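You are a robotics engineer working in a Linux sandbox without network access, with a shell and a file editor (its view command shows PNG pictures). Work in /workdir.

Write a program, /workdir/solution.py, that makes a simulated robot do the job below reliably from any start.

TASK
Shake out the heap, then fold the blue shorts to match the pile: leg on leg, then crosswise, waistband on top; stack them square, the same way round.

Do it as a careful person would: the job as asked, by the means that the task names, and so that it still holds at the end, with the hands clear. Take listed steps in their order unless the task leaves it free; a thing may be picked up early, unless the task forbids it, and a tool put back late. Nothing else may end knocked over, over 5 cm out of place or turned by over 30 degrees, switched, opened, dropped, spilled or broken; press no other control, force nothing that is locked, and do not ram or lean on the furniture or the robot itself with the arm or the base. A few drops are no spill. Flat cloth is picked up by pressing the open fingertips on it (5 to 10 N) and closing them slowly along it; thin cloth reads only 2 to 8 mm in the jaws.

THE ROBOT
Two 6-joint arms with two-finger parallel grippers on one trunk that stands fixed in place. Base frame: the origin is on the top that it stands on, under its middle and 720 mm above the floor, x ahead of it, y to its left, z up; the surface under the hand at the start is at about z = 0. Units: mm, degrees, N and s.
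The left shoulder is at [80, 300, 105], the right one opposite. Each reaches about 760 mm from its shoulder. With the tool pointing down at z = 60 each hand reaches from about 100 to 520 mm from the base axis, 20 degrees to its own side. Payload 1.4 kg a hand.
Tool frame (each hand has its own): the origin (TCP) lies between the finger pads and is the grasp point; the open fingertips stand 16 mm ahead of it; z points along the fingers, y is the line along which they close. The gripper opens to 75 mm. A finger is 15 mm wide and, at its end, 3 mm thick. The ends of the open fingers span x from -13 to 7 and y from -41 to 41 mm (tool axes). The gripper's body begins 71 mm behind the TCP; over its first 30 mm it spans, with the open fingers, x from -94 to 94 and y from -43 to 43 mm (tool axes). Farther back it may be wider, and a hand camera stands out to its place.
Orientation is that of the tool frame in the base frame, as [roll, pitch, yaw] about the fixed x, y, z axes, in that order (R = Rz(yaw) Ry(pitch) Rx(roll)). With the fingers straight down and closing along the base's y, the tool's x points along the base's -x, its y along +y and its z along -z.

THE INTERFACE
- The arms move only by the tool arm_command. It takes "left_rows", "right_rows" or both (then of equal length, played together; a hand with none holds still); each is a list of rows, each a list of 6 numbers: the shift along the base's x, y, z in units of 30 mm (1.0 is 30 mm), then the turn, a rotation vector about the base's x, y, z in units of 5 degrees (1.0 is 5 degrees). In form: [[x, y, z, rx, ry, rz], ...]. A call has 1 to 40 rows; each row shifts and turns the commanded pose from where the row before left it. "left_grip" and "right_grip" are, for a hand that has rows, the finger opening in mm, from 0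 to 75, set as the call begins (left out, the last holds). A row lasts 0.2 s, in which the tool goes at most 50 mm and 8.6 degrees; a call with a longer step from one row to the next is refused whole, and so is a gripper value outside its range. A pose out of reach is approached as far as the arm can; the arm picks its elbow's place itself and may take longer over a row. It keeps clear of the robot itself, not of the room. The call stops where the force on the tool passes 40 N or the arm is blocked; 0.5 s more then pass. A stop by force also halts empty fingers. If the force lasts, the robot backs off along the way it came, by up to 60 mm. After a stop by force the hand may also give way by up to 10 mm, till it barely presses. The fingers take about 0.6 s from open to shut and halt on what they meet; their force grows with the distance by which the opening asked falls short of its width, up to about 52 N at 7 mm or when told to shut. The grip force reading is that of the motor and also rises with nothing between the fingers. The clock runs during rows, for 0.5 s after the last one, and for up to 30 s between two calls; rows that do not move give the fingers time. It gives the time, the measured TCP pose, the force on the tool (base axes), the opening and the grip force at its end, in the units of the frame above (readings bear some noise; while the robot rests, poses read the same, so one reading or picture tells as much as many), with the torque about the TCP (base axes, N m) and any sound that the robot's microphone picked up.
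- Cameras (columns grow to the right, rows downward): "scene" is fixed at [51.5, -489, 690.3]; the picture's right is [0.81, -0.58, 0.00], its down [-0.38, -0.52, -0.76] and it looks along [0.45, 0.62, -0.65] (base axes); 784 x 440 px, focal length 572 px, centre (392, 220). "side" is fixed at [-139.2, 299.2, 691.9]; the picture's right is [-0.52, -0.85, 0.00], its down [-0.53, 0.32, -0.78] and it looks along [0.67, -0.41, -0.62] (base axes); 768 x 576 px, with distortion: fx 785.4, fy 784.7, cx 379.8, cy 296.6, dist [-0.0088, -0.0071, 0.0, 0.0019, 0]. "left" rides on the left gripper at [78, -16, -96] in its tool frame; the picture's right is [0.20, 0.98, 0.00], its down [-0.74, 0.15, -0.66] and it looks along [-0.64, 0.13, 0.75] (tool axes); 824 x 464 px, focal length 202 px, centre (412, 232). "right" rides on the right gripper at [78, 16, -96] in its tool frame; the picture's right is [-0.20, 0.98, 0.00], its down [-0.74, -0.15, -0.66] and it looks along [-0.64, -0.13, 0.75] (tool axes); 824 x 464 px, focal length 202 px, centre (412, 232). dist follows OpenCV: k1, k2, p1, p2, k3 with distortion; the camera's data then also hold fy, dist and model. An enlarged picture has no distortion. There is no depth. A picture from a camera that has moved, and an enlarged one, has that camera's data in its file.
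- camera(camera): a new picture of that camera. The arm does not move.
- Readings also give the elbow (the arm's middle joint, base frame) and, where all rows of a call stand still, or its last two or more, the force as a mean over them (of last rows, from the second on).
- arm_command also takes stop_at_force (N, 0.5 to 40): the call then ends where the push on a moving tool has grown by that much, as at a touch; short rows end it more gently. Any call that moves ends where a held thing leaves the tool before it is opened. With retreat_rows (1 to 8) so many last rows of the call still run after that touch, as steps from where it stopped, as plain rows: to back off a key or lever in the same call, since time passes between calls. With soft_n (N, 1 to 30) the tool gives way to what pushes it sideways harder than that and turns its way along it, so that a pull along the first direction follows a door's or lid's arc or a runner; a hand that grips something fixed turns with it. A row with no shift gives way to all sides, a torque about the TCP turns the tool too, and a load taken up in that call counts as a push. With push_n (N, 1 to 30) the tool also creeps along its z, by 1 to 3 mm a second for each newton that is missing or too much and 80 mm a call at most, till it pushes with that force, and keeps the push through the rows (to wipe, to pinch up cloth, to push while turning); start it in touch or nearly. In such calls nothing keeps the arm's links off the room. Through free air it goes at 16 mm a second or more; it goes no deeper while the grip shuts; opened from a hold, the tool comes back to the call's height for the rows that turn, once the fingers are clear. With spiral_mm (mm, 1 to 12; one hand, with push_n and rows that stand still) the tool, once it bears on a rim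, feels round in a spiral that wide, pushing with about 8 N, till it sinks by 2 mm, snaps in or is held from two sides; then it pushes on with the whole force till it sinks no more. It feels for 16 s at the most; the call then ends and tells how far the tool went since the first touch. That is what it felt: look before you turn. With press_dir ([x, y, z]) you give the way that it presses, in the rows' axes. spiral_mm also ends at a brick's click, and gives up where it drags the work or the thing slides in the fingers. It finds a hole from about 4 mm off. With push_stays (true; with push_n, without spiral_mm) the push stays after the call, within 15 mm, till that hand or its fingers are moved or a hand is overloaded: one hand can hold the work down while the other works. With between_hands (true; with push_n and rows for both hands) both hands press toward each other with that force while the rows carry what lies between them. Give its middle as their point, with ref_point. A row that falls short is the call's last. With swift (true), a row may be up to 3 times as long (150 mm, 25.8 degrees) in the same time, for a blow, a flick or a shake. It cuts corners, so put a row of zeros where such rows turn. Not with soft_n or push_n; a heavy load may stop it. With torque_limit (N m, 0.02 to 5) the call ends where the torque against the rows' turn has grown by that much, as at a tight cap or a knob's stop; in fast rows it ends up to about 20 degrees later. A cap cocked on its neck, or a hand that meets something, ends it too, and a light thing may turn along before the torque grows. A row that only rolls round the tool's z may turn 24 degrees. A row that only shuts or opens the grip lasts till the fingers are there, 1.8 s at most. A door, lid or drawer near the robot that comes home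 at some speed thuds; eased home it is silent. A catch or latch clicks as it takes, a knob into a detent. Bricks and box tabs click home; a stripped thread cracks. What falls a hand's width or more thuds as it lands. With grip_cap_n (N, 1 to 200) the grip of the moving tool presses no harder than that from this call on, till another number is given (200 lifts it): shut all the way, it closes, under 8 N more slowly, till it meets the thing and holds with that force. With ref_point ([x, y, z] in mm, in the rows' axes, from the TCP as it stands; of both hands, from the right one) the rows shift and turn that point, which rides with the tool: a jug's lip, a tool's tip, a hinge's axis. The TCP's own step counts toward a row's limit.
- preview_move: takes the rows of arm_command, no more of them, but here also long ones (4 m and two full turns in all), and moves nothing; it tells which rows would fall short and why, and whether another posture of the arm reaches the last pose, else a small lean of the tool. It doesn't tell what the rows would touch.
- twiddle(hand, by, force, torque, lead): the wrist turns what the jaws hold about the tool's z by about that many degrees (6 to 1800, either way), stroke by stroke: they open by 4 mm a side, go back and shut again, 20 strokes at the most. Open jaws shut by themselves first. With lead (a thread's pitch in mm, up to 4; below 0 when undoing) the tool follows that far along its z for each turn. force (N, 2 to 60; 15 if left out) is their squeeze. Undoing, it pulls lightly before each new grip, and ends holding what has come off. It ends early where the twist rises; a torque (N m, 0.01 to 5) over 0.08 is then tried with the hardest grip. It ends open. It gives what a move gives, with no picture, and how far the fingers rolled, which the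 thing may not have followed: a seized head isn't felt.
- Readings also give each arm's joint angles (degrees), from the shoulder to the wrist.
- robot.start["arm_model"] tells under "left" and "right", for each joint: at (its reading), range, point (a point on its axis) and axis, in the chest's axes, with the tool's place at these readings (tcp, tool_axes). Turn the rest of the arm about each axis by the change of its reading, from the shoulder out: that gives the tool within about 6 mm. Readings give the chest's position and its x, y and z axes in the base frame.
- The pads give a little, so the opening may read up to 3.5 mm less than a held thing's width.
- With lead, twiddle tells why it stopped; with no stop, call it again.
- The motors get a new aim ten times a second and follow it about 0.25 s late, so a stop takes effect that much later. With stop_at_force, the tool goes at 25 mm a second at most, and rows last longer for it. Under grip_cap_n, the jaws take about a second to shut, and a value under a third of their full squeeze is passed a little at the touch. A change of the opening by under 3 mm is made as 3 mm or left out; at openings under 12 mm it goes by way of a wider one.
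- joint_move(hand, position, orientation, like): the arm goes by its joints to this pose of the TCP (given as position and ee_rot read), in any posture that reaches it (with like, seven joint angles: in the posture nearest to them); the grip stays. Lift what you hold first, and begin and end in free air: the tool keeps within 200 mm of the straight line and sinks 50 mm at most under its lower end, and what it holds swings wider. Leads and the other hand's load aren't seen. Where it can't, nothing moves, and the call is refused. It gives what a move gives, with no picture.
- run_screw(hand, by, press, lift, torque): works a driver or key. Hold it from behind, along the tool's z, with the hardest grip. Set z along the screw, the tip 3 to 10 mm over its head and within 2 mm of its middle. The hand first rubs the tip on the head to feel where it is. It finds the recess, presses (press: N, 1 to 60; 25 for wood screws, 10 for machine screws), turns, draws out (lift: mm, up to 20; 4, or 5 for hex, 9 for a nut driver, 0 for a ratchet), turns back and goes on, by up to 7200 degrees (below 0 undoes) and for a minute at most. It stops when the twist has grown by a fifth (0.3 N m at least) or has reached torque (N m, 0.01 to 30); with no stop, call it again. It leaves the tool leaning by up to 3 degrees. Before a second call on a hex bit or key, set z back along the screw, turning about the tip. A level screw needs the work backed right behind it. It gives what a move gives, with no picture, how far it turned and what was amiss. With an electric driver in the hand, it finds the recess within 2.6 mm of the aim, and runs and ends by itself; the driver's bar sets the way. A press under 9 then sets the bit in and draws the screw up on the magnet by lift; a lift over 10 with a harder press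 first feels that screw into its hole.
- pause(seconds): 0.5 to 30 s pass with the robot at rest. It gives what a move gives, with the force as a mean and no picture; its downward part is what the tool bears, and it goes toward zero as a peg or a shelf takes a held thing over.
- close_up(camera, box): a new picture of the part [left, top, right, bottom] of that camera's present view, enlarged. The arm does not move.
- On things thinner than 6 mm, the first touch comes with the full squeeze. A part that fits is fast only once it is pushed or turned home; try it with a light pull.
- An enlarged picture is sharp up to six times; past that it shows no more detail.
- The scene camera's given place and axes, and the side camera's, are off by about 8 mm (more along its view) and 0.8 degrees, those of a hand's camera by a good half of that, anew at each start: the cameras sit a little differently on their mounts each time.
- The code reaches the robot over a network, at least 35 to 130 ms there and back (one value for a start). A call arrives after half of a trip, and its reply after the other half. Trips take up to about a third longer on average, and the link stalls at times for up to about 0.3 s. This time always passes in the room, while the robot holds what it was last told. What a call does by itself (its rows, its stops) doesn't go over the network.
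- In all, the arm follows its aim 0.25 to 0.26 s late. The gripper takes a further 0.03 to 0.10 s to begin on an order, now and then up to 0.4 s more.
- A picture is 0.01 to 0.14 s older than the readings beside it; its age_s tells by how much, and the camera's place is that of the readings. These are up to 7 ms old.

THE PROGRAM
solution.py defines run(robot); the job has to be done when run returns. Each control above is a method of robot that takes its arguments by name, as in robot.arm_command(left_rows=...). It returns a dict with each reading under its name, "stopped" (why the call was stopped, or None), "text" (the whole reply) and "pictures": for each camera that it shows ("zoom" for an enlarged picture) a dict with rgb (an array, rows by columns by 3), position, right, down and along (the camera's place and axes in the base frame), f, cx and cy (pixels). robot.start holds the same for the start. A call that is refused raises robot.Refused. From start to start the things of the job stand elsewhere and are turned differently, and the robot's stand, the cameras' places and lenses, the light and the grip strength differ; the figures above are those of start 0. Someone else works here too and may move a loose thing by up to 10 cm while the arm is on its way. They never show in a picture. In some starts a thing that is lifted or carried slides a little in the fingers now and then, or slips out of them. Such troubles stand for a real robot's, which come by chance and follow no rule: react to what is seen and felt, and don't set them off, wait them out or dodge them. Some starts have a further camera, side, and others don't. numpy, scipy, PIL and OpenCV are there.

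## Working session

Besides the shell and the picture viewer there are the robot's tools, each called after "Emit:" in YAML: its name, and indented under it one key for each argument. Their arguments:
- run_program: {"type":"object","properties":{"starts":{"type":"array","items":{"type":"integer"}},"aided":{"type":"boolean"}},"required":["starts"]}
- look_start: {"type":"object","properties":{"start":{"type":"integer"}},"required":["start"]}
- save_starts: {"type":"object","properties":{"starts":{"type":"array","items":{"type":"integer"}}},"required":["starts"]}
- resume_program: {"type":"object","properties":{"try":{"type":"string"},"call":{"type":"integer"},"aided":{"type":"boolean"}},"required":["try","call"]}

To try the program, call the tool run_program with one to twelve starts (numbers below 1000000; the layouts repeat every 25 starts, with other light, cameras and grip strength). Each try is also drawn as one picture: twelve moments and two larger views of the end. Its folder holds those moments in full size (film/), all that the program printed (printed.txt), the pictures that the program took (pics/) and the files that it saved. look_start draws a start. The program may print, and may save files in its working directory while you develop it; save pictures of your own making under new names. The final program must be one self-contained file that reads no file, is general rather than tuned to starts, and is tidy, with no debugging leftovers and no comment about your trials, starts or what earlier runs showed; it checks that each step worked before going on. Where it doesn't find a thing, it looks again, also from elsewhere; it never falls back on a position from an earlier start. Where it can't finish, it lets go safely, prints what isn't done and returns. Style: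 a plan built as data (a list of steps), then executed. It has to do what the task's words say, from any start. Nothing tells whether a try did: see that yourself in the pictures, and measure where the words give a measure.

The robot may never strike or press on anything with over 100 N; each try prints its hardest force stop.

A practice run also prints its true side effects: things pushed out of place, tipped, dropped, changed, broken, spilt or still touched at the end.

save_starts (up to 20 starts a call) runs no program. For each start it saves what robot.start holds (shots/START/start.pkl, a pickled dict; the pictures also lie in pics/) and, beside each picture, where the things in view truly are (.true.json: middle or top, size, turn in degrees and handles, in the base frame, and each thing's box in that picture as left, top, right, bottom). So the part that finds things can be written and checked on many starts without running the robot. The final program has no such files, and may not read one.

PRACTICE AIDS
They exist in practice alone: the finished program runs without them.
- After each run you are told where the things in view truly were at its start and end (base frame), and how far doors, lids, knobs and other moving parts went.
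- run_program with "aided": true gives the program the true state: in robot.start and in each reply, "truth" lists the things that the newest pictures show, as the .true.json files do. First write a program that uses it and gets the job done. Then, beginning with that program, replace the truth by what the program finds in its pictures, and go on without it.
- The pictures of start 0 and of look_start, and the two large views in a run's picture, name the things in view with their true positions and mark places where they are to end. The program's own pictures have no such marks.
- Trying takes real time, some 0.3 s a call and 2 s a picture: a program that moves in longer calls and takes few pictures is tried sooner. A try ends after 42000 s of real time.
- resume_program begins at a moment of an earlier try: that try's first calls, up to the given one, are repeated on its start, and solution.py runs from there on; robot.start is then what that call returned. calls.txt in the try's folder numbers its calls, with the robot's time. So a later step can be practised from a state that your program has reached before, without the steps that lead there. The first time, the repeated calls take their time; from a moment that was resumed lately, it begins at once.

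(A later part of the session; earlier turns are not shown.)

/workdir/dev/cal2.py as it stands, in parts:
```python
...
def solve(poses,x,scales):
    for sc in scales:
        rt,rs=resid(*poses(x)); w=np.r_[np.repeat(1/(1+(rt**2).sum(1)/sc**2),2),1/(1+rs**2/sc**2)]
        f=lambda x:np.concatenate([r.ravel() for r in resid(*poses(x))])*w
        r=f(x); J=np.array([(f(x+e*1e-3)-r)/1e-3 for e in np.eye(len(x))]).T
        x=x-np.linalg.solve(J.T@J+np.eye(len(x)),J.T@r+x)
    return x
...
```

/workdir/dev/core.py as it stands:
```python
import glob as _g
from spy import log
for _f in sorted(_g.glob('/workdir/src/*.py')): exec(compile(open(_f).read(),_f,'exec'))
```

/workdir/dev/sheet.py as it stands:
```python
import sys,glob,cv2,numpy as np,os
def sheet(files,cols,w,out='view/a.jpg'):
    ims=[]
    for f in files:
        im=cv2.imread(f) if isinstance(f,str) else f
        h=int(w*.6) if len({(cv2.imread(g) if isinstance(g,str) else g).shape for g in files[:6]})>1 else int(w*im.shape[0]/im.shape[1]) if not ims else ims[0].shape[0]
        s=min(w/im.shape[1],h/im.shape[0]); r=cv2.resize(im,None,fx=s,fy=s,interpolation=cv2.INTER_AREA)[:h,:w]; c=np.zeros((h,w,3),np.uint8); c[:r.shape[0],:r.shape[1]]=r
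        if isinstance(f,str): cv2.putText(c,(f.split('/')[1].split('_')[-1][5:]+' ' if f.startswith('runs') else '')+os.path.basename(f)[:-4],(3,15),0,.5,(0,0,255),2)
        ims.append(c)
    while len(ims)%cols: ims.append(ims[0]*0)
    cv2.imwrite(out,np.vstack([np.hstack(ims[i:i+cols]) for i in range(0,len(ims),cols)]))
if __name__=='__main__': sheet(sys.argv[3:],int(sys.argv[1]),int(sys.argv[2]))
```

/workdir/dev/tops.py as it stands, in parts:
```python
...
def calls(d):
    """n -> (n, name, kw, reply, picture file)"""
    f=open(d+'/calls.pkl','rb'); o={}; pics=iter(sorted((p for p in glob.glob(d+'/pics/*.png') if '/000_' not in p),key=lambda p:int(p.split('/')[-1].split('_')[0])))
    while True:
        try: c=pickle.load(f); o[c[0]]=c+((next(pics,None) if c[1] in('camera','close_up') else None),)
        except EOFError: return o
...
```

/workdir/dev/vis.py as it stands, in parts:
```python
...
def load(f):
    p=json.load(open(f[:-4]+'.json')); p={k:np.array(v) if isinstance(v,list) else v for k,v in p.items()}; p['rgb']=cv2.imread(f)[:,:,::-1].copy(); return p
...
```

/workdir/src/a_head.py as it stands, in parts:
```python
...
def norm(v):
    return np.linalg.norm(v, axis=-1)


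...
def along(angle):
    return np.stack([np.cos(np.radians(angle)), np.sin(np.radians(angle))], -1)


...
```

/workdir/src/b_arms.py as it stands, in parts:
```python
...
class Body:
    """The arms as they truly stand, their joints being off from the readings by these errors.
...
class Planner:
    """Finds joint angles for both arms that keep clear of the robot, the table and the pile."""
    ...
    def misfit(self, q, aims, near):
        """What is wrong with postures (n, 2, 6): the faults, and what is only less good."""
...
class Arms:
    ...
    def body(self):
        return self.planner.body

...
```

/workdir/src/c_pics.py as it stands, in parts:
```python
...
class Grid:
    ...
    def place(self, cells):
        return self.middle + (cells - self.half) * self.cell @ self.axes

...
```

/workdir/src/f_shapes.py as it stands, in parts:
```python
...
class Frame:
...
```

```bash
cd /workdir; ls runs/030_start250 runs/030_start250/pics 2>&1 | head -30 | tr '\n' ' '; ls -d runs/*/pics | wc -l; ls shots | wc -l; ls shots/0/pics; cat dev/vs.py; python3 dev/vs.py 034 4 400 end
```

```text
ls: cannot access 'runs/030_start250/pics': No such file or directory runs/030_start250: calls.pkl calls.txt errs.pkl film.png log.txt printed.txt solution.py v00_heap.jpg v00_heap.pkl v01_first.jpg v01_first.pkl v02_pair.jpg v02_pair.pkl v03_MI.jpg v03_MI.pkl v04_half.jpg v04_half.pkl v05_end.jpg v05_end.pkl 0
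40
000_left.json
000_left.png
000_left.true.json
000_right.json
000_right.png
000_right.true.json
000_scene.json
000_scene.png
000_scene.true.json
000_side.json
000_side.png
000_side.true.json
# vs.py RUN cols width name[,name] [starts...] : sheet of the program's drawn views
import sys,glob,os; sys.path.insert(0,'/workdir/dev')
from sheet import *
run,cols,w,names=sys.argv[1:5]; ds=[f'runs/{run}_start{s}' for s in sys.argv[5:]] or sorted(glob.glob(f'runs/{run}_*'),key=lambda d:int(d.split('start')[1].split('_')[0]))
if os.path.exists('view/a.jpg'): os.remove('view/a.jpg')
sheet([cv2.resize(cv2.imread(f),(361,341)) if int(w)<=361 else cv2.imread(f) for d in ds for f in sorted(glob.glob(d+'/v*.jpg')) if any(n in f.split('/')[-1] for n in names.split(','))],int(cols),int(w))ls: cannot access 'runs/*/pics': No such file or directory
```

View /workdir/view/a.jpg

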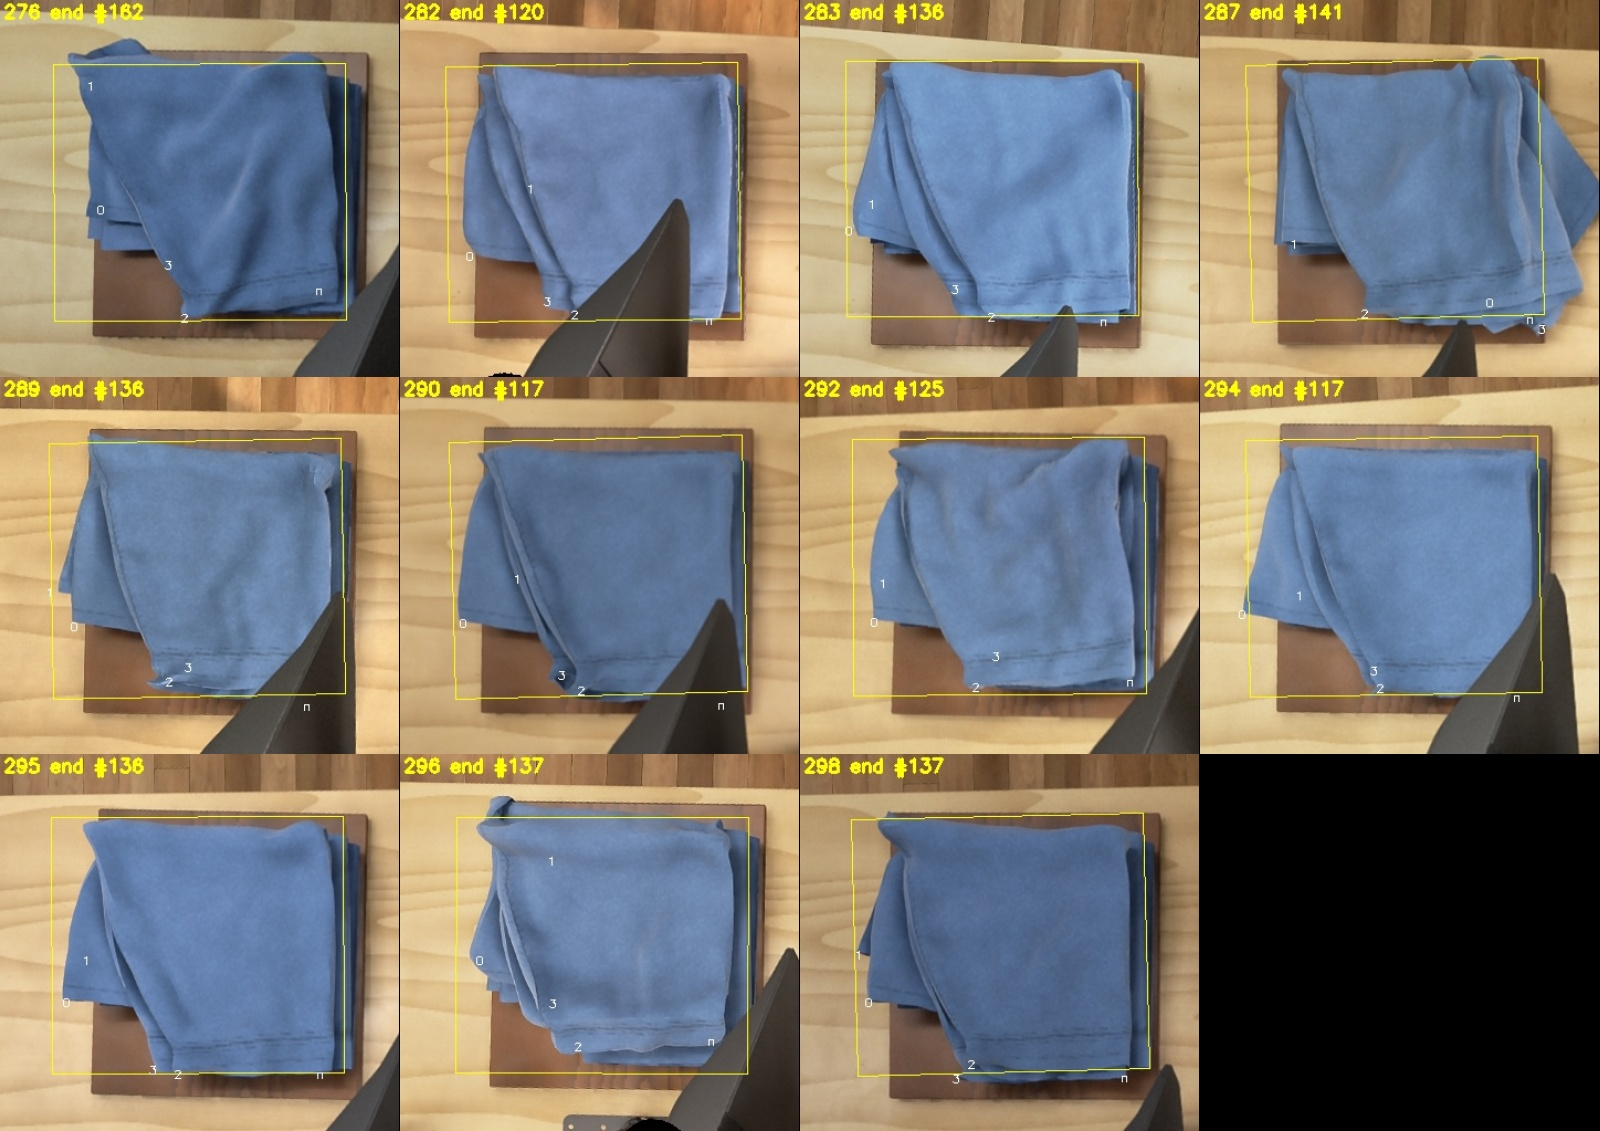

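```bash
cd /workdir; python3 dev/vs.py 034 4 400 half; grep -n "camera\|TRY\|pinch" runs/034_start287/log.txt | tail -22 | cut -c1-260
```

```text
79:pinch 0.0 [[-28.0, 46.0, 65.0, 67.0, 1.0, 45.0], [-30.0, -10.0, 80.0, 79.0, 0.0, 0.0]] {0: (array([464., 120.,   0.]), -75, -75)}
81:#69 t=None real=2073 cpu=0.00 camera left ([[431, -127, 4], [510, 294, 10], [167, 238, 11], [170, -108, 14], [168, 67, 2]], 0.62, 47.0)
88:TRY 7 {0: (1.5, 40, 2.3, array([-8.8,  0.3,  1.1]))}
96:#83 t=None real=2392 cpu=0.00 camera left ([[431, -127, 4], [511, 297, 10], [167, 238, 11], [170, -108, 14], [168, 67, 2]], 0.62, 47.0)
97:#84 t=None real=2393 cpu=0.00 camera right ([[431, -127, 4], [511, 297, 10], [167, 238, 11], [170, -108, 14], [168, 67, 2]], 0.62, 47.0)
101:pinch 6.0 [[-64.0, -1.0, 132.0, 31.0, -22.0, -52.0], [47.0, 47.0, 63.0, 45.0, 13.0, 38.0]] {0: (array([222.,  55.,   0.]), 0, -11), 1: (array([444.,  68.,   0.]), 5, 10)}
103:#88 t=None real=2409 cpu=0.00 camera left ([[431, -127, 4], [511, 297, 10], [167, 238, 11], [170, -108, 14], [168, 67, 2]], 0.62, 47.0)
104:#89 t=None real=2410 cpu=0.02 camera right ([[431, -127, 4], [511, 297, 10], [167, 238, 11], [170, -108, 14], [168, 67, 2]], 0.62, 47.0)
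112:TRY 7 {0: (3.5, 60, 4.4, array([ 4., -9.,  6.])), 1: (2.85, 75, 4.9, array([-2.9,  0.7,  7.6]))}
123:#106 t=None real=3057 cpu=0.00 camera left ([[484, -150, 2], [503, -161, 9], [353, 272, 52], [358, 261, 9], [194, 267, 11]], 0.46, 56.0)
124:#107 t=None real=3058 cpu=0.00 camera right ([[484, -150, 2], [503, -161, 9], [353, 272, 52], [358, 261, 9], [194, 267, 11]], 0.46, 56.0)
128:#110 t=None real=3064 cpu=0.09 camera right ([[484, -150, 2], [503, -161, 9], [353, 272, 52], [358, 261, 9], [194, 267, 11]], 0.46, 56.0)
130:pinch 13.0 [[-33.0, 46.0, 64.0, 56.0, -8.0, -31.0], [70.0, 15.0, 114.0, 30.0, 32.0, 68.0]] {0: (array([469.,  41.,   0.]), -2, -3), 1: (array([265.,  22.,   0.]), -2, 1)}
132:#112 t=None real=3075 cpu=0.00 camera left ([[484, -150, 2], [503, -161, 9], [353, 272, 52], [358, 261, 9], [194, 267, 11]], 0.46, 56.0)
133:#113 t=None real=3076 cpu=0.02 camera right ([[484, -150, 2], [503, -161, 9], [353, 272, 52], [358, 261, 9], [194, 267, 11]], 0.46, 56.0)
140:TRY 7 {0: (3.0, 75, 8.6, array([3.8, 2.4, 3. ])), 1: (3.0, 75, 6.5, array([ 6.9, 29.5,  9. ]))}
144:#122 t=None real=3519 cpu=0.00 camera scene ([[333, -431, 43], [378, -242, 157], [277, -314, 104], [310, -498, 74], [264, -467, 90]], 0.13, 360.0)
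156:#132 t=None real=3831 cpu=0.00 camera left ([[330, -449, 44], [384, -234, 44], [312, -314, 51], [303, -507, 42], [313, -494, 59]], 0.34, 105.0)
157:#133 t=None real=3832 cpu=0.00 camera right ([[330, -449, 44], [384, -234, 44], [312, -314, 51], [303, -507, 42], [313, -494, 59]], 0.34, 105.0)
160:#136 t=None real=3845 cpu=0.00 camera right ([[330, -449, 44], [384, -234, 44], [312, -314, 51], [303, -507, 42], [313, -494, 59]], 0.34, 105.0)
165:#139 t=None real=3853 cpu=0.00 camera left ([[330, -449, 44], [384, -234, 44], [312, -314, 51], [303, -507, 42], [313, -494, 59]], 0.34, 105.0)
166:#140 t=None real=3854 cpu=0.00 camera right ([[330, -449, 44], [384, -234, 44], [312, -314, 51], [303, -507, 42], [313, -494, 59]], 0.34, 105.0)
```

View /workdir/view/a.jpg

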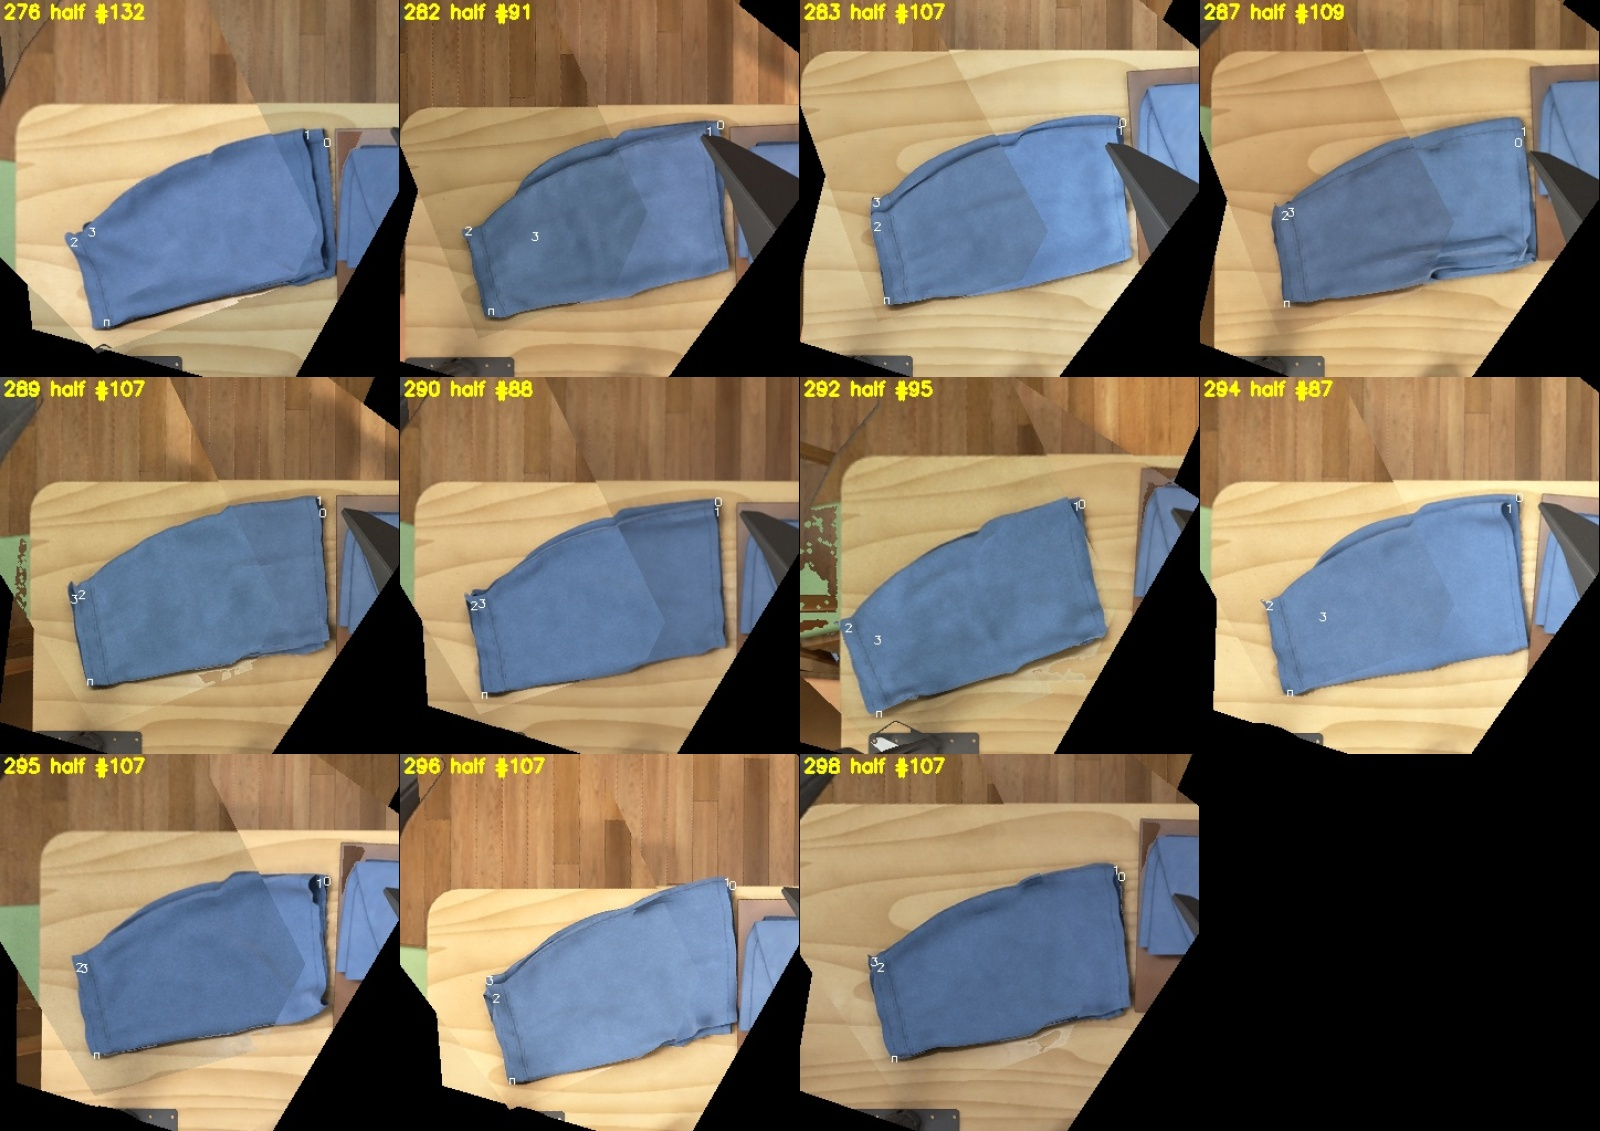

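```bash
cd /workdir; sed -n 136,150p runs/034_start287/log.txt | cut -c1-220; for r in 025 027 030 034; do for d in runs/${r}_start*; do echo -n "${d#runs/} "; grep "TRY.*3.0, 75" $d/log.txt | sed 's/array//g; s/3.0, 75, //g; s/TRY//' | tr '\n' ' '; echo -n " after:"; grep -A3 "TRY.*3.0, 75" $d/log.txt | tail -1 | grep -o "w[0-9.]*/" | tr '\n' ' '; echo; done; done | cut -c1-200
```

```text
#116 t=185.9 real=3116 cpu=0.00 1  L[466.  38.  40.] F[-0.  1.  0.] w75.0/0 R[236.  41.  44.] F[-1. -2.  1.] w74.7/1 n[194 267  11]  stops so far: 1
#117 t=187.5 real=3159 cpu=0.04 5  L[463.  38.  21.] F[ 0.  2. 12.] w74.8/0 R[236.  47.  33.] F[-2. -4. 14.] w74.7/0 n[195 267  12]  stops so far: 1
#118 t=191.0 real=3267 cpu=0.10 13 {'grip_cap_n': 25, 'left_grip': 0, 'right_grip': 0} L[468.  41.  20.] F[ 1. -5. 11.] w8.7/19 R[245.  76.  33.] F[-1. -4. 13.] w11.6/20 n[208 265  14]  stops so far: 1
#119 t=191.8 real=3293 cpu=0.00 1 {'grip_cap_n': 200, 'left_grip': 0, 'right_grip': 0} L[468.  41.  20.] F[ 1. -5. 13.] w8.6/19 R[245.  76.  33.] F[-1. -4. 14.] w6.5/26 n[208 265  14]  stops so far: 1
TRY 7 {0: (3.0, 75, 8.6, array([3.8, 2.4, 3. ])), 1: (3.0, 75, 6.5, array([ 6.9, 29.5,  9. ]))}
#120 t=193.1 real=3336 cpu=0.04 4  L[460.  40.  48.] F[ 1. -2.  1.] w7.5/14 R[230.  74.  68.] F[1. 2. 0.] w6.2/25 n[206 265  11]  stops so far: 1
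grips [[264.0, 249.0], [229.0, 51.0]] 196 204
#121 t=199.8 real=3515 cpu=0.46 28 {'swift': True} L[ 313. -228.  354.] F[ 1. -2. -1.] w7.6/14 R[ 311. -452.  363.] F[-1.  3. -4.] w5.2/50 n[ 265 -468   90]  stops so far: 1
#122 t=None real=3519 cpu=0.00 camera scene ([[333, -431, 43], [378, -242, 157], [277, -314, 104], [310, -498, 74], [264, -467, 90]], 0.13, 360.0)
span 217 [ -70.   37.   30.   57.  -35. -115.] [ 67.  71. -16.]
#123 t=205.3 real=3682 cpu=0.28 23  L[ 539. -238.   92.] F[-2.  2.  0.] w7.6/14 R[ 542. -451.  109.] F[-5. -1. -2.] w5.1/50 n[ 312 -494   58]  stops so far: 1
#124 t=206.3 real=3708 cpu=0.00 1  L[ 545. -242.   83.] F[-4.  3. -0.] w7.6/14 R[ 541. -446.   96.] F[ 2. -1.  1.] w5.1/50 n[ 314 -494   59]  stops so far: 1
#125 t=207.1 real=3725 cpu=0.00 1  L[ 547. -243.   89.] F[-3.  3.  0.] w7.6/14 R[ 543. -446.   95.] F[ 1. -1.  2.] w5.1/50 n[ 314 -493   59]  stops so far: 1
placed 10 [[252.0, 239.0], [226.0, 49.0]] [71. 70.]
#126 t=208.0 real=3746 cpu=0.00 1 {'left_grip': 30, 'right_grip': 30} L[ 549. -243.   88.] F[-4.  3. -0.] w29.6/0 R[ 543. -446.   94.] F[-1. -1.  0.] w30.1/0 n[ 314 -494   59]  stops so far: 1
025_start206  after:
027_start201  7 {0: (7.0, ([-0.1, 15.2,  4.4])), 1: (6.2, ([ 5.3, 21.8,  8.4]))}  after:w6.6/ w6.2/ 
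027_start205  7 {0: (6.8, ([ 3.2, 17.2,  6.4])), 1: (8.4, ([ 7.6, 19.7,  9.1]))}  after:w6.5/ w6.8/ 
027_start208  7 {0: (5.9, ([4.8, 8.8, 7.8])), 1: (7.6, ([ 4.5, 16.4,  8.4]))}  after:w5.7/ w6.2/ 
027_start209  7 {0: (6.5, ([ 0.1, 10.5,  4.3])), 1: (10.8, ([ 5.6, 23.7, 11.1]))}  after:w6.1/ w7.8/ 
027_start212  after:
027_start215  7 {0: (6.2, ([-2.9,  8.1,  5.2])), 1: (8.5, ([ 5.6, 17.2,  7.4]))}  after:w5.5/ w6.5/ 
027_start217  7 {0: (7.8, ([-1.2, 24.7,  4.1])), 1: (8.4, ([ 8.8, 23.3, 11.5]))}  after:w7.0/ w7.0/ 
027_start219  after:
027_start221  7 {0: (6.1, ([-1. , 11.1,  2.2])), 1: (6.1, ([ 1.2, 19.7, 10.2]))}  after:w5.8/ w5.1/ 
027_start224  7 {0: (6.2, ([2.3, 9.4, 6.4])), 1: (6.2, ([ 3.6, 18.6,  8. ]))}  after:w6.1/ w5.3/ 
027_start227  7 {0: (6.4, ([1.2, 9.7, 4.8])), 1: (6.4, ([ 4. , 25.3, 12.1]))}  after:w5.7/ w5.3/ 
027_start241  7 {0: (6.0, ([ 1.4, 15.2,  5.1])), 1: (7.2, ([ 7.8, 21.1,  9.9]))}  after:w5.6/ w6.8/ 
030_start250  7 {0: (6.2, ([6.5, 6.8, 5.4])), 1: (7.1, ([ 2.4, 23.4, 11.4]))}  after:w5.3/ w6.8/ 
030_start251  7 {0: (6.0, ([ 0.5, 17.5,  3.8])), 1: (6.5, ([ 9.7, 23.6,  9.8]))}  after:w5.2/ w6.2/ 
030_start252  7 {0: (5.9, ([-1.4, 12. ,  4.4])), 1: (7.8, ([ 4.7, 20.9, 11.4]))}  after:w5.9/ w5.3/ 
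030_start253  7 {0: (6.1, ([ 0.4, 10.9,  4. ])), 1: (8.3, ([ 6.1, 20.3,  7.2]))}  after:w6.1/ w8.0/ 
030_start254  after:
030_start255  7 {0: (6.0, ([2. , 9.9, 5.1])), 1: (8.1, ([ 3.3, 20.9,  8.9]))}  after:w5.7/ w7.5/ 
030_start256  7 {0: (4.6, ([0.2, 2.2, 3.1])), 1: (8.5, ([ 6.2, 15.7,  9.9]))}  after:w4.3/ w7.6/ 
030_start257  7 {0: (7.5, ([-1.1, 10.2,  3.1])), 1: (9.1, ([ 6.1, 18.5,  9.8]))}  after:w5.5/ w7.0/ 
030_start258  7 {0: (7.6, ([3.9, 6.4, 6.8])), 1: (10.3, ([ 4.2, 15.6,  8.5]))}  after:w7.2/ w7.2/ 
030_start259  7 {0: (7.4, ([5.5, 6.8, 4. ])), 1: (6.2, ([ 4.6, 23.7, 10.1]))}  after:w6.9/ w5.8/ 
030_start260  7 {0: (6.6, ([8.1, 7.3, 5.6])), 1: (8.0, ([ 2. , 15.8,  8.2]))}  after:w5.9/ w6.3/ 
030_start261  7 {0: (7.0, ([ 9.7, 18.5,  3.5])), 1: (7.5, ([ 7.6, 28.8, 11.1]))}  after:w6.5/ w6.5/ 
034_start276  7 {0: (7.2, ([ 0.7, 16. ,  4.1])), 1: (8.6, ([ 2.7, 24.7,  9.3]))}  after:w6.8/ w7.6/ 
034_start282  7 {0: (4.2, ([-1.4, 16.7,  3.2])), 1: (8.8, ([ 4.6, 35.5,  8.8]))}  after:w4.2/ w6.9/ 
034_start283  7 {0: (4.8, ([-0.2, 10.7,  5.4])), 1: (9.9, ([ 5.9, 33.8,  8.2]))}  after:w4.8/ w6.1/ 
034_start287  7 {0: (8.6, ([3.8, 2.4, 3. ])), 1: (6.5, ([ 6.9, 29.5,  9. ]))}  after:w7.6/ w5.2/ 
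034_start288  after:
034_start289  7 {0: (6.6, ([-1.6, 25.3,  3.1])), 1: (8.0, ([ 4.9, 29.8,  9. ]))}  after:w6.3/ w6.6/ 
034_start290  7 {0: (5.0, ([-2.8, 18.5,  3.3])), 1: (7.6, ([ 2.1, 34.1,  7.5]))}  after:w5.0/ w6.4/ 
034_start292  7 {0: (5.9, ([-5.8, 19.8,  3.1])), 1: (7.0, ([ 6.7, 26.9, 10.7]))}  after:w5.2/ w6.6/ 
034_start294  7 {0: (5.1, ([-0.1, 13.2,  6.2])), 1: (8.2, ([ 4. , 25.2,  6.5]))}  after:w5.1/ w7.1/ 
034_start295  7 {0: (5.0, ([ 5.8, 21.1,  2.9])), 1: (8.2, ([ 4.6, 32.1, 10. ]))}  after:w4.8/ w6.7/ 
034_start296  7 {0: (6.2, ([-1.2, 18.9,  2.5])), 1: (6.7, ([ 2.7, 29.4,  9.1]))}  after:w6.2/ w6.4/ 
034_start298  7 {0: (6.4, ([ 8.4, 19.1,  4.8])), 1: (7.4, ([ 3.2, 34. ,  8. ]))}  after:w5.4/ w6.3/ 
```

```bash
cd /workdir; cat dev/mock.py; cat > /tmp/n.py <<'E'
import sys; sys.path.insert(0,'/workdir/dev')
from core import *
np.set_printoptions(suppress=True,precision=1,linewidth=200)
import pickle
C=[];f=open('/workdir/runs/034_start296/calls.pkl','rb'); r=pickle.load(f)[3]
a=np.array([r[h+'_joint angles'] for h in HANDS]); home=(np.delete(a,2,1)-[0,0,0,0,90,0])*[[-1,1,1,1,-1,-1],[1]*6]
P=Planner(Body(home))
for c in ((300,-274),(329,-240),(334,-343)):
    pile=Frame(np.array(c)-[136,145],1); P.bumps[2:]=[(np.array(c),180,45)]
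    q=np.array([[-70,30,30,70,-30,-110],[20,-20,90,70,0,-90.]])
    for ahead,z in ((70,330),(40,330),(20,330),(10,285),(15,225),(85,195),(205,105)):
        aims={0:Aim(at(pile.place([ahead,265]),z),90,lean=1.8*along(29)),1:Aim(at(pile.place([ahead-10,20]),z),90)}
        q=P.solve(q,aims,rounds=30); t,ax,_=P.body(q); F=P.misfit(q[None],aims,q)[0][0]
        print(c,ahead,z,q.round().tolist(),(t-[aims[0].point,aims[1].point]).round().tolist(),ax[1,:,2].round(2).tolist(),round(norm(t[1,:2]-BASES[1,:2])),[(i,round(v,1)) for i,v in enumerate(F[:-8]) if v>.5])
E
python3 /tmp/n.py | sed 's/np.float64//g; s/\.0\([],]\)/\1/g'
```

```text
import sys,os,pickle,json,glob,numpy as np; sys.path.insert(0,'/workdir/dev')
from kin import Kin,Rot
import core
class Refused(Exception): pass
class Mock:
    Refused=Refused
    def __init__(s,n):
        s.start=pickle.load(open(f'/workdir/shots/{n}/start.pkl','rb')); s.k={h:Kin(h) for h in core.HANDS}; s.t=0; s.w={h:75 for h in core.HANDS}
        s.p={h:(np.array(s.start[h+'_position']),Rot.from_euler('xyz',s.start[h+'_ee_rot'],degrees=True).as_matrix()) for h in core.HANDS}
        s.truth=s.start['truth']=sum([json.load(open(f))['things'] for f in glob.glob(f'/workdir/shots/{n}/pics/*.true.json')],[]); s.pl=core.Planner(core.Body(core.PARKED))
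    def q(s): return np.array([s.k[h].ik(*s.p[h]) for h in core.HANDS])
    def reading(s,text=''):
        r=dict(time_s=round(s.t,1),stopped=None,text=text)
        for h,q,sg in zip(core.HANDS,s.q(),(-1,1)):
            r.update({h+'_position':list(s.p[h][0]),h+'_wrist_force':[0,0,0],h+'_gripper_force':50,h+'_grip_width':s.w[h],h+'_joint angles':[sg*q[0],q[1],0,q[2],q[3],90+sg*q[4],sg*q[5]]})
        return r
    def arm_command(s,**kw):
        worst=0; jump=0; assert len(kw['left_rows'])<=40
        for rows in zip(kw['left_rows'],kw['right_rows']):
            q0=s.q()
            for h,row in zip(core.HANDS,np.array(rows)):
                f=3 if kw.get('swift') else 1; assert np.linalg.norm(row[:3])*30<=50*f and np.linalg.norm(row[3:])*5<=8.6*f
                s.p[h]=(s.p[h][0]+row[:3]*30,Rot.from_rotvec(row[3:]*5,degrees=True).as_matrix()@s.p[h][1]); s.w[h]=max(4,kw.get(h+'_grip',s.w[h]))
            s.t+=.2; os.environ.get("V") and s.pl.cost(s.q(),{})[0]>60 and min(s.p[h][0][2] for h in s.p)>0 and print(round(s.t,1),round(s.pl.cost(s.q(),{})[0]),s.q().round().tolist(),[s.p[h][0].round().tolist() for h in s.p]); worst=max(worst,s.pl.cost(s.q(),{})[0]*(min(s.p[h][0][2] for h in s.p)>0)); jump=max(jump,abs(s.q()-q0).max())
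        s.t+=.6
        return s.reading(f'fault {worst:.1f} jump {jump:.0f} q {s.q().round().astype(int).tolist()}')
    def camera(s,camera):
        p=dict(s.start['pictures'][camera])
        if camera in core.HANDS:
            R0=Rot.from_euler('xyz',s.start[camera+'_ee_rot'],degrees=True).as_matrix(); P,R=s.p[camera]; D=R@R0.T
            p['position']=P+D@(np.array(p['position'])-s.start[camera+'_position'])
            for k in('right','down','along'): p[k]=D@p[k]
        return dict(pictures={camera:p},truth=s.truth)
    def close_up(s,camera,box): return dict(pictures={'zoom':s.camera(camera)['pictures'][camera]},truth=s.truth)
if __name__=='__main__':
    os.environ['START']=sys.argv[1]; os.makedirs('/tmp/mock',exist_ok=True); os.chdir('/tmp/mock'); open('log.txt','w')
    sys.path.insert(0,'/workdir'); import solution; solution.run(Mock(int(sys.argv[1])%25))
(300, -274) 70 330 [[-77, 24, 36, 82, -33, -115], [-4, -35, 87, 85, 16, -57]] [[0, 0, -0], [0, -0, -0]] [0.64, -0.33, -0.7] 191 []
(300, -274) 40 330 [[-77, 24, 34, 85, -22, -115], [-34, -33, 80, 86, 2, -0]] [[0, 0, -0], [5, -3, -2]] [0.58, -0.44, -0.69] 172 [(21, (3.7)), (127, (4.3))]
(300, -274) 20 330 [[-77, 23, 36, 85, -16, -115], [-41, -33, 80, 88, -0, -0]] [[0, 0, -0], [10, -9, -5]] [0.54, -0.46, -0.71] 164 [(21, (8.6)), (127, (9.6))]
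(300, -274) 10 285 [[-77, 23, 42, 85, -13, -115], [-41, -37, 91, 87, 2, -0]] [[0, 0, 0], [5, -5, -3]] [0.45, -0.44, -0.78] 151 [(21, (5.8)), (127, (5.1))]
(300, -274) 15 225 [[-77, 19, 63, 73, -16, -115], [-21, -42, 107, 85, 7, -44]] [[0, 0, -0], [0, -0, -0]] [0.42, -0.29, -0.86] 147 []
(300, -274) 85 195 [[-74, 24, 62, 70, -29, -115], [-15, -19, 101, 85, 5, -50]] [[0, 0, -0], [0, -0, -0]] [0.19, -0.14, -0.97] 204 []
(300, -274) 205 105 [[-67, 42, 57, 64, -46, -115], [-9, 11, 94, 75, 2, -75]] [[0, 0, -0], [0, 0, 0]] [-0.01, -0.04, -1] 314 []
(329, -240) 70 330 [[-77, 23, 39, 85, -44, -115], [12, -35, 90, 85, 20, -79]] [[0, 0, -0], [0, 0, -0]] [0.67, -0.2, -0.72] 203 []
(329, -240) 40 330 [[-76, 19, 42, 85, -33, -115], [-16, -32, 80, 85, 5, -3]] [[0, 0, -0], [2, -1, -1]] [0.67, -0.28, -0.68] 177 [(21, (1.0)), (127, (1.2))]
(329, -240) 20 330 [[-76, 18, 43, 85, -26, -115], [-24, -33, 80, 87, 1, -0]] [[0, 0, -0], [9, -4, -4]] [0.65, -0.3, -0.7] 167 [(21, (6.6)), (127, (7.5))]
(329, -240) 10 285 [[-77, 18, 50, 85, -24, -115], [-26, -37, 91, 86, 0, -0]] [[0, 0, -0], [5, -2, -2]] [0.57, -0.28, -0.77] 153 [(21, (4.3)), (127, (3.8))]
(329, -240) 15 225 [[-77, 20, 58, 82, -26, -115], [-9, -39, 106, 84, 6, -33]] [[0, 0, -0], [-0, 0, -0]] [0.47, -0.18, -0.86] 152 []
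(329, -240) 85 195 [[-75, 31, 53, 84, -43, -115], [-2, -16, 100, 85, 6, -57]] [[0, 0, -0], [0, 0, -0]] [0.19, -0.11, -0.97] 217 []
(329, -240) 205 105 [[-64, 46, 51, 72, -50, -115], [-2, 17, 86, 79, 2, -77]] [[0, 0, -0], [0, 0, 0]] [-0.05, -0.04, -1] 333 []
(334, -343) 70 330 [[-75, 33, 31, 68, -30, -115], [-17, -23, 84, 85, 20, -99]] [[0, 0, -0], [-0, 0, -0]] [0.4, -0.47, -0.78] 259 []
(334, -343) 40 330 [[-75, 32, 31, 71, -22, -115], [-20, -29, 88, 85, 19, -98]] [[0, 0, -0], [0, -0, -0]] [0.41, -0.49, -0.77] 237 []
(334, -343) 20 330 [[-75, 31, 31, 72, -16, -115], [-32, -34, 90, 85, 7, -115]] [[0, 0, -0], [0, -0, -0]] [0.46, -0.44, -0.77] 224 []
(334, -343) 10 285 [[-74, 33, 34, 74, -9, -115], [-33, -36, 99, 84, 9, -115]] [[0, 0, -0], [-0, 0, -0]] [0.37, -0.41, -0.83] 217 []
(334, -343) 15 225 [[-73, 37, 38, 76, -9, -115], [-33, -30, 105, 85, 8, -115]] [[0, 0, -0], [0, -0, -0]] [0.21, -0.29, -0.93] 220 []
(334, -343) 85 195 [[-72, 42, 36, 73, -27, -115], [-27, -13, 99, 84, 3, -115]] [[0, 0, -0], [-0, 0, -0]] [0.14, -0.14, -0.98] 270 []
(334, -343) 205 105 [[-67, 60, 31, 63, -48, -115], [-20, 12, 93, 70, 0, -114]] [[0, 0, -0], [-0, 0, -0]] [0.08, -0.03, -1] 371 []
```

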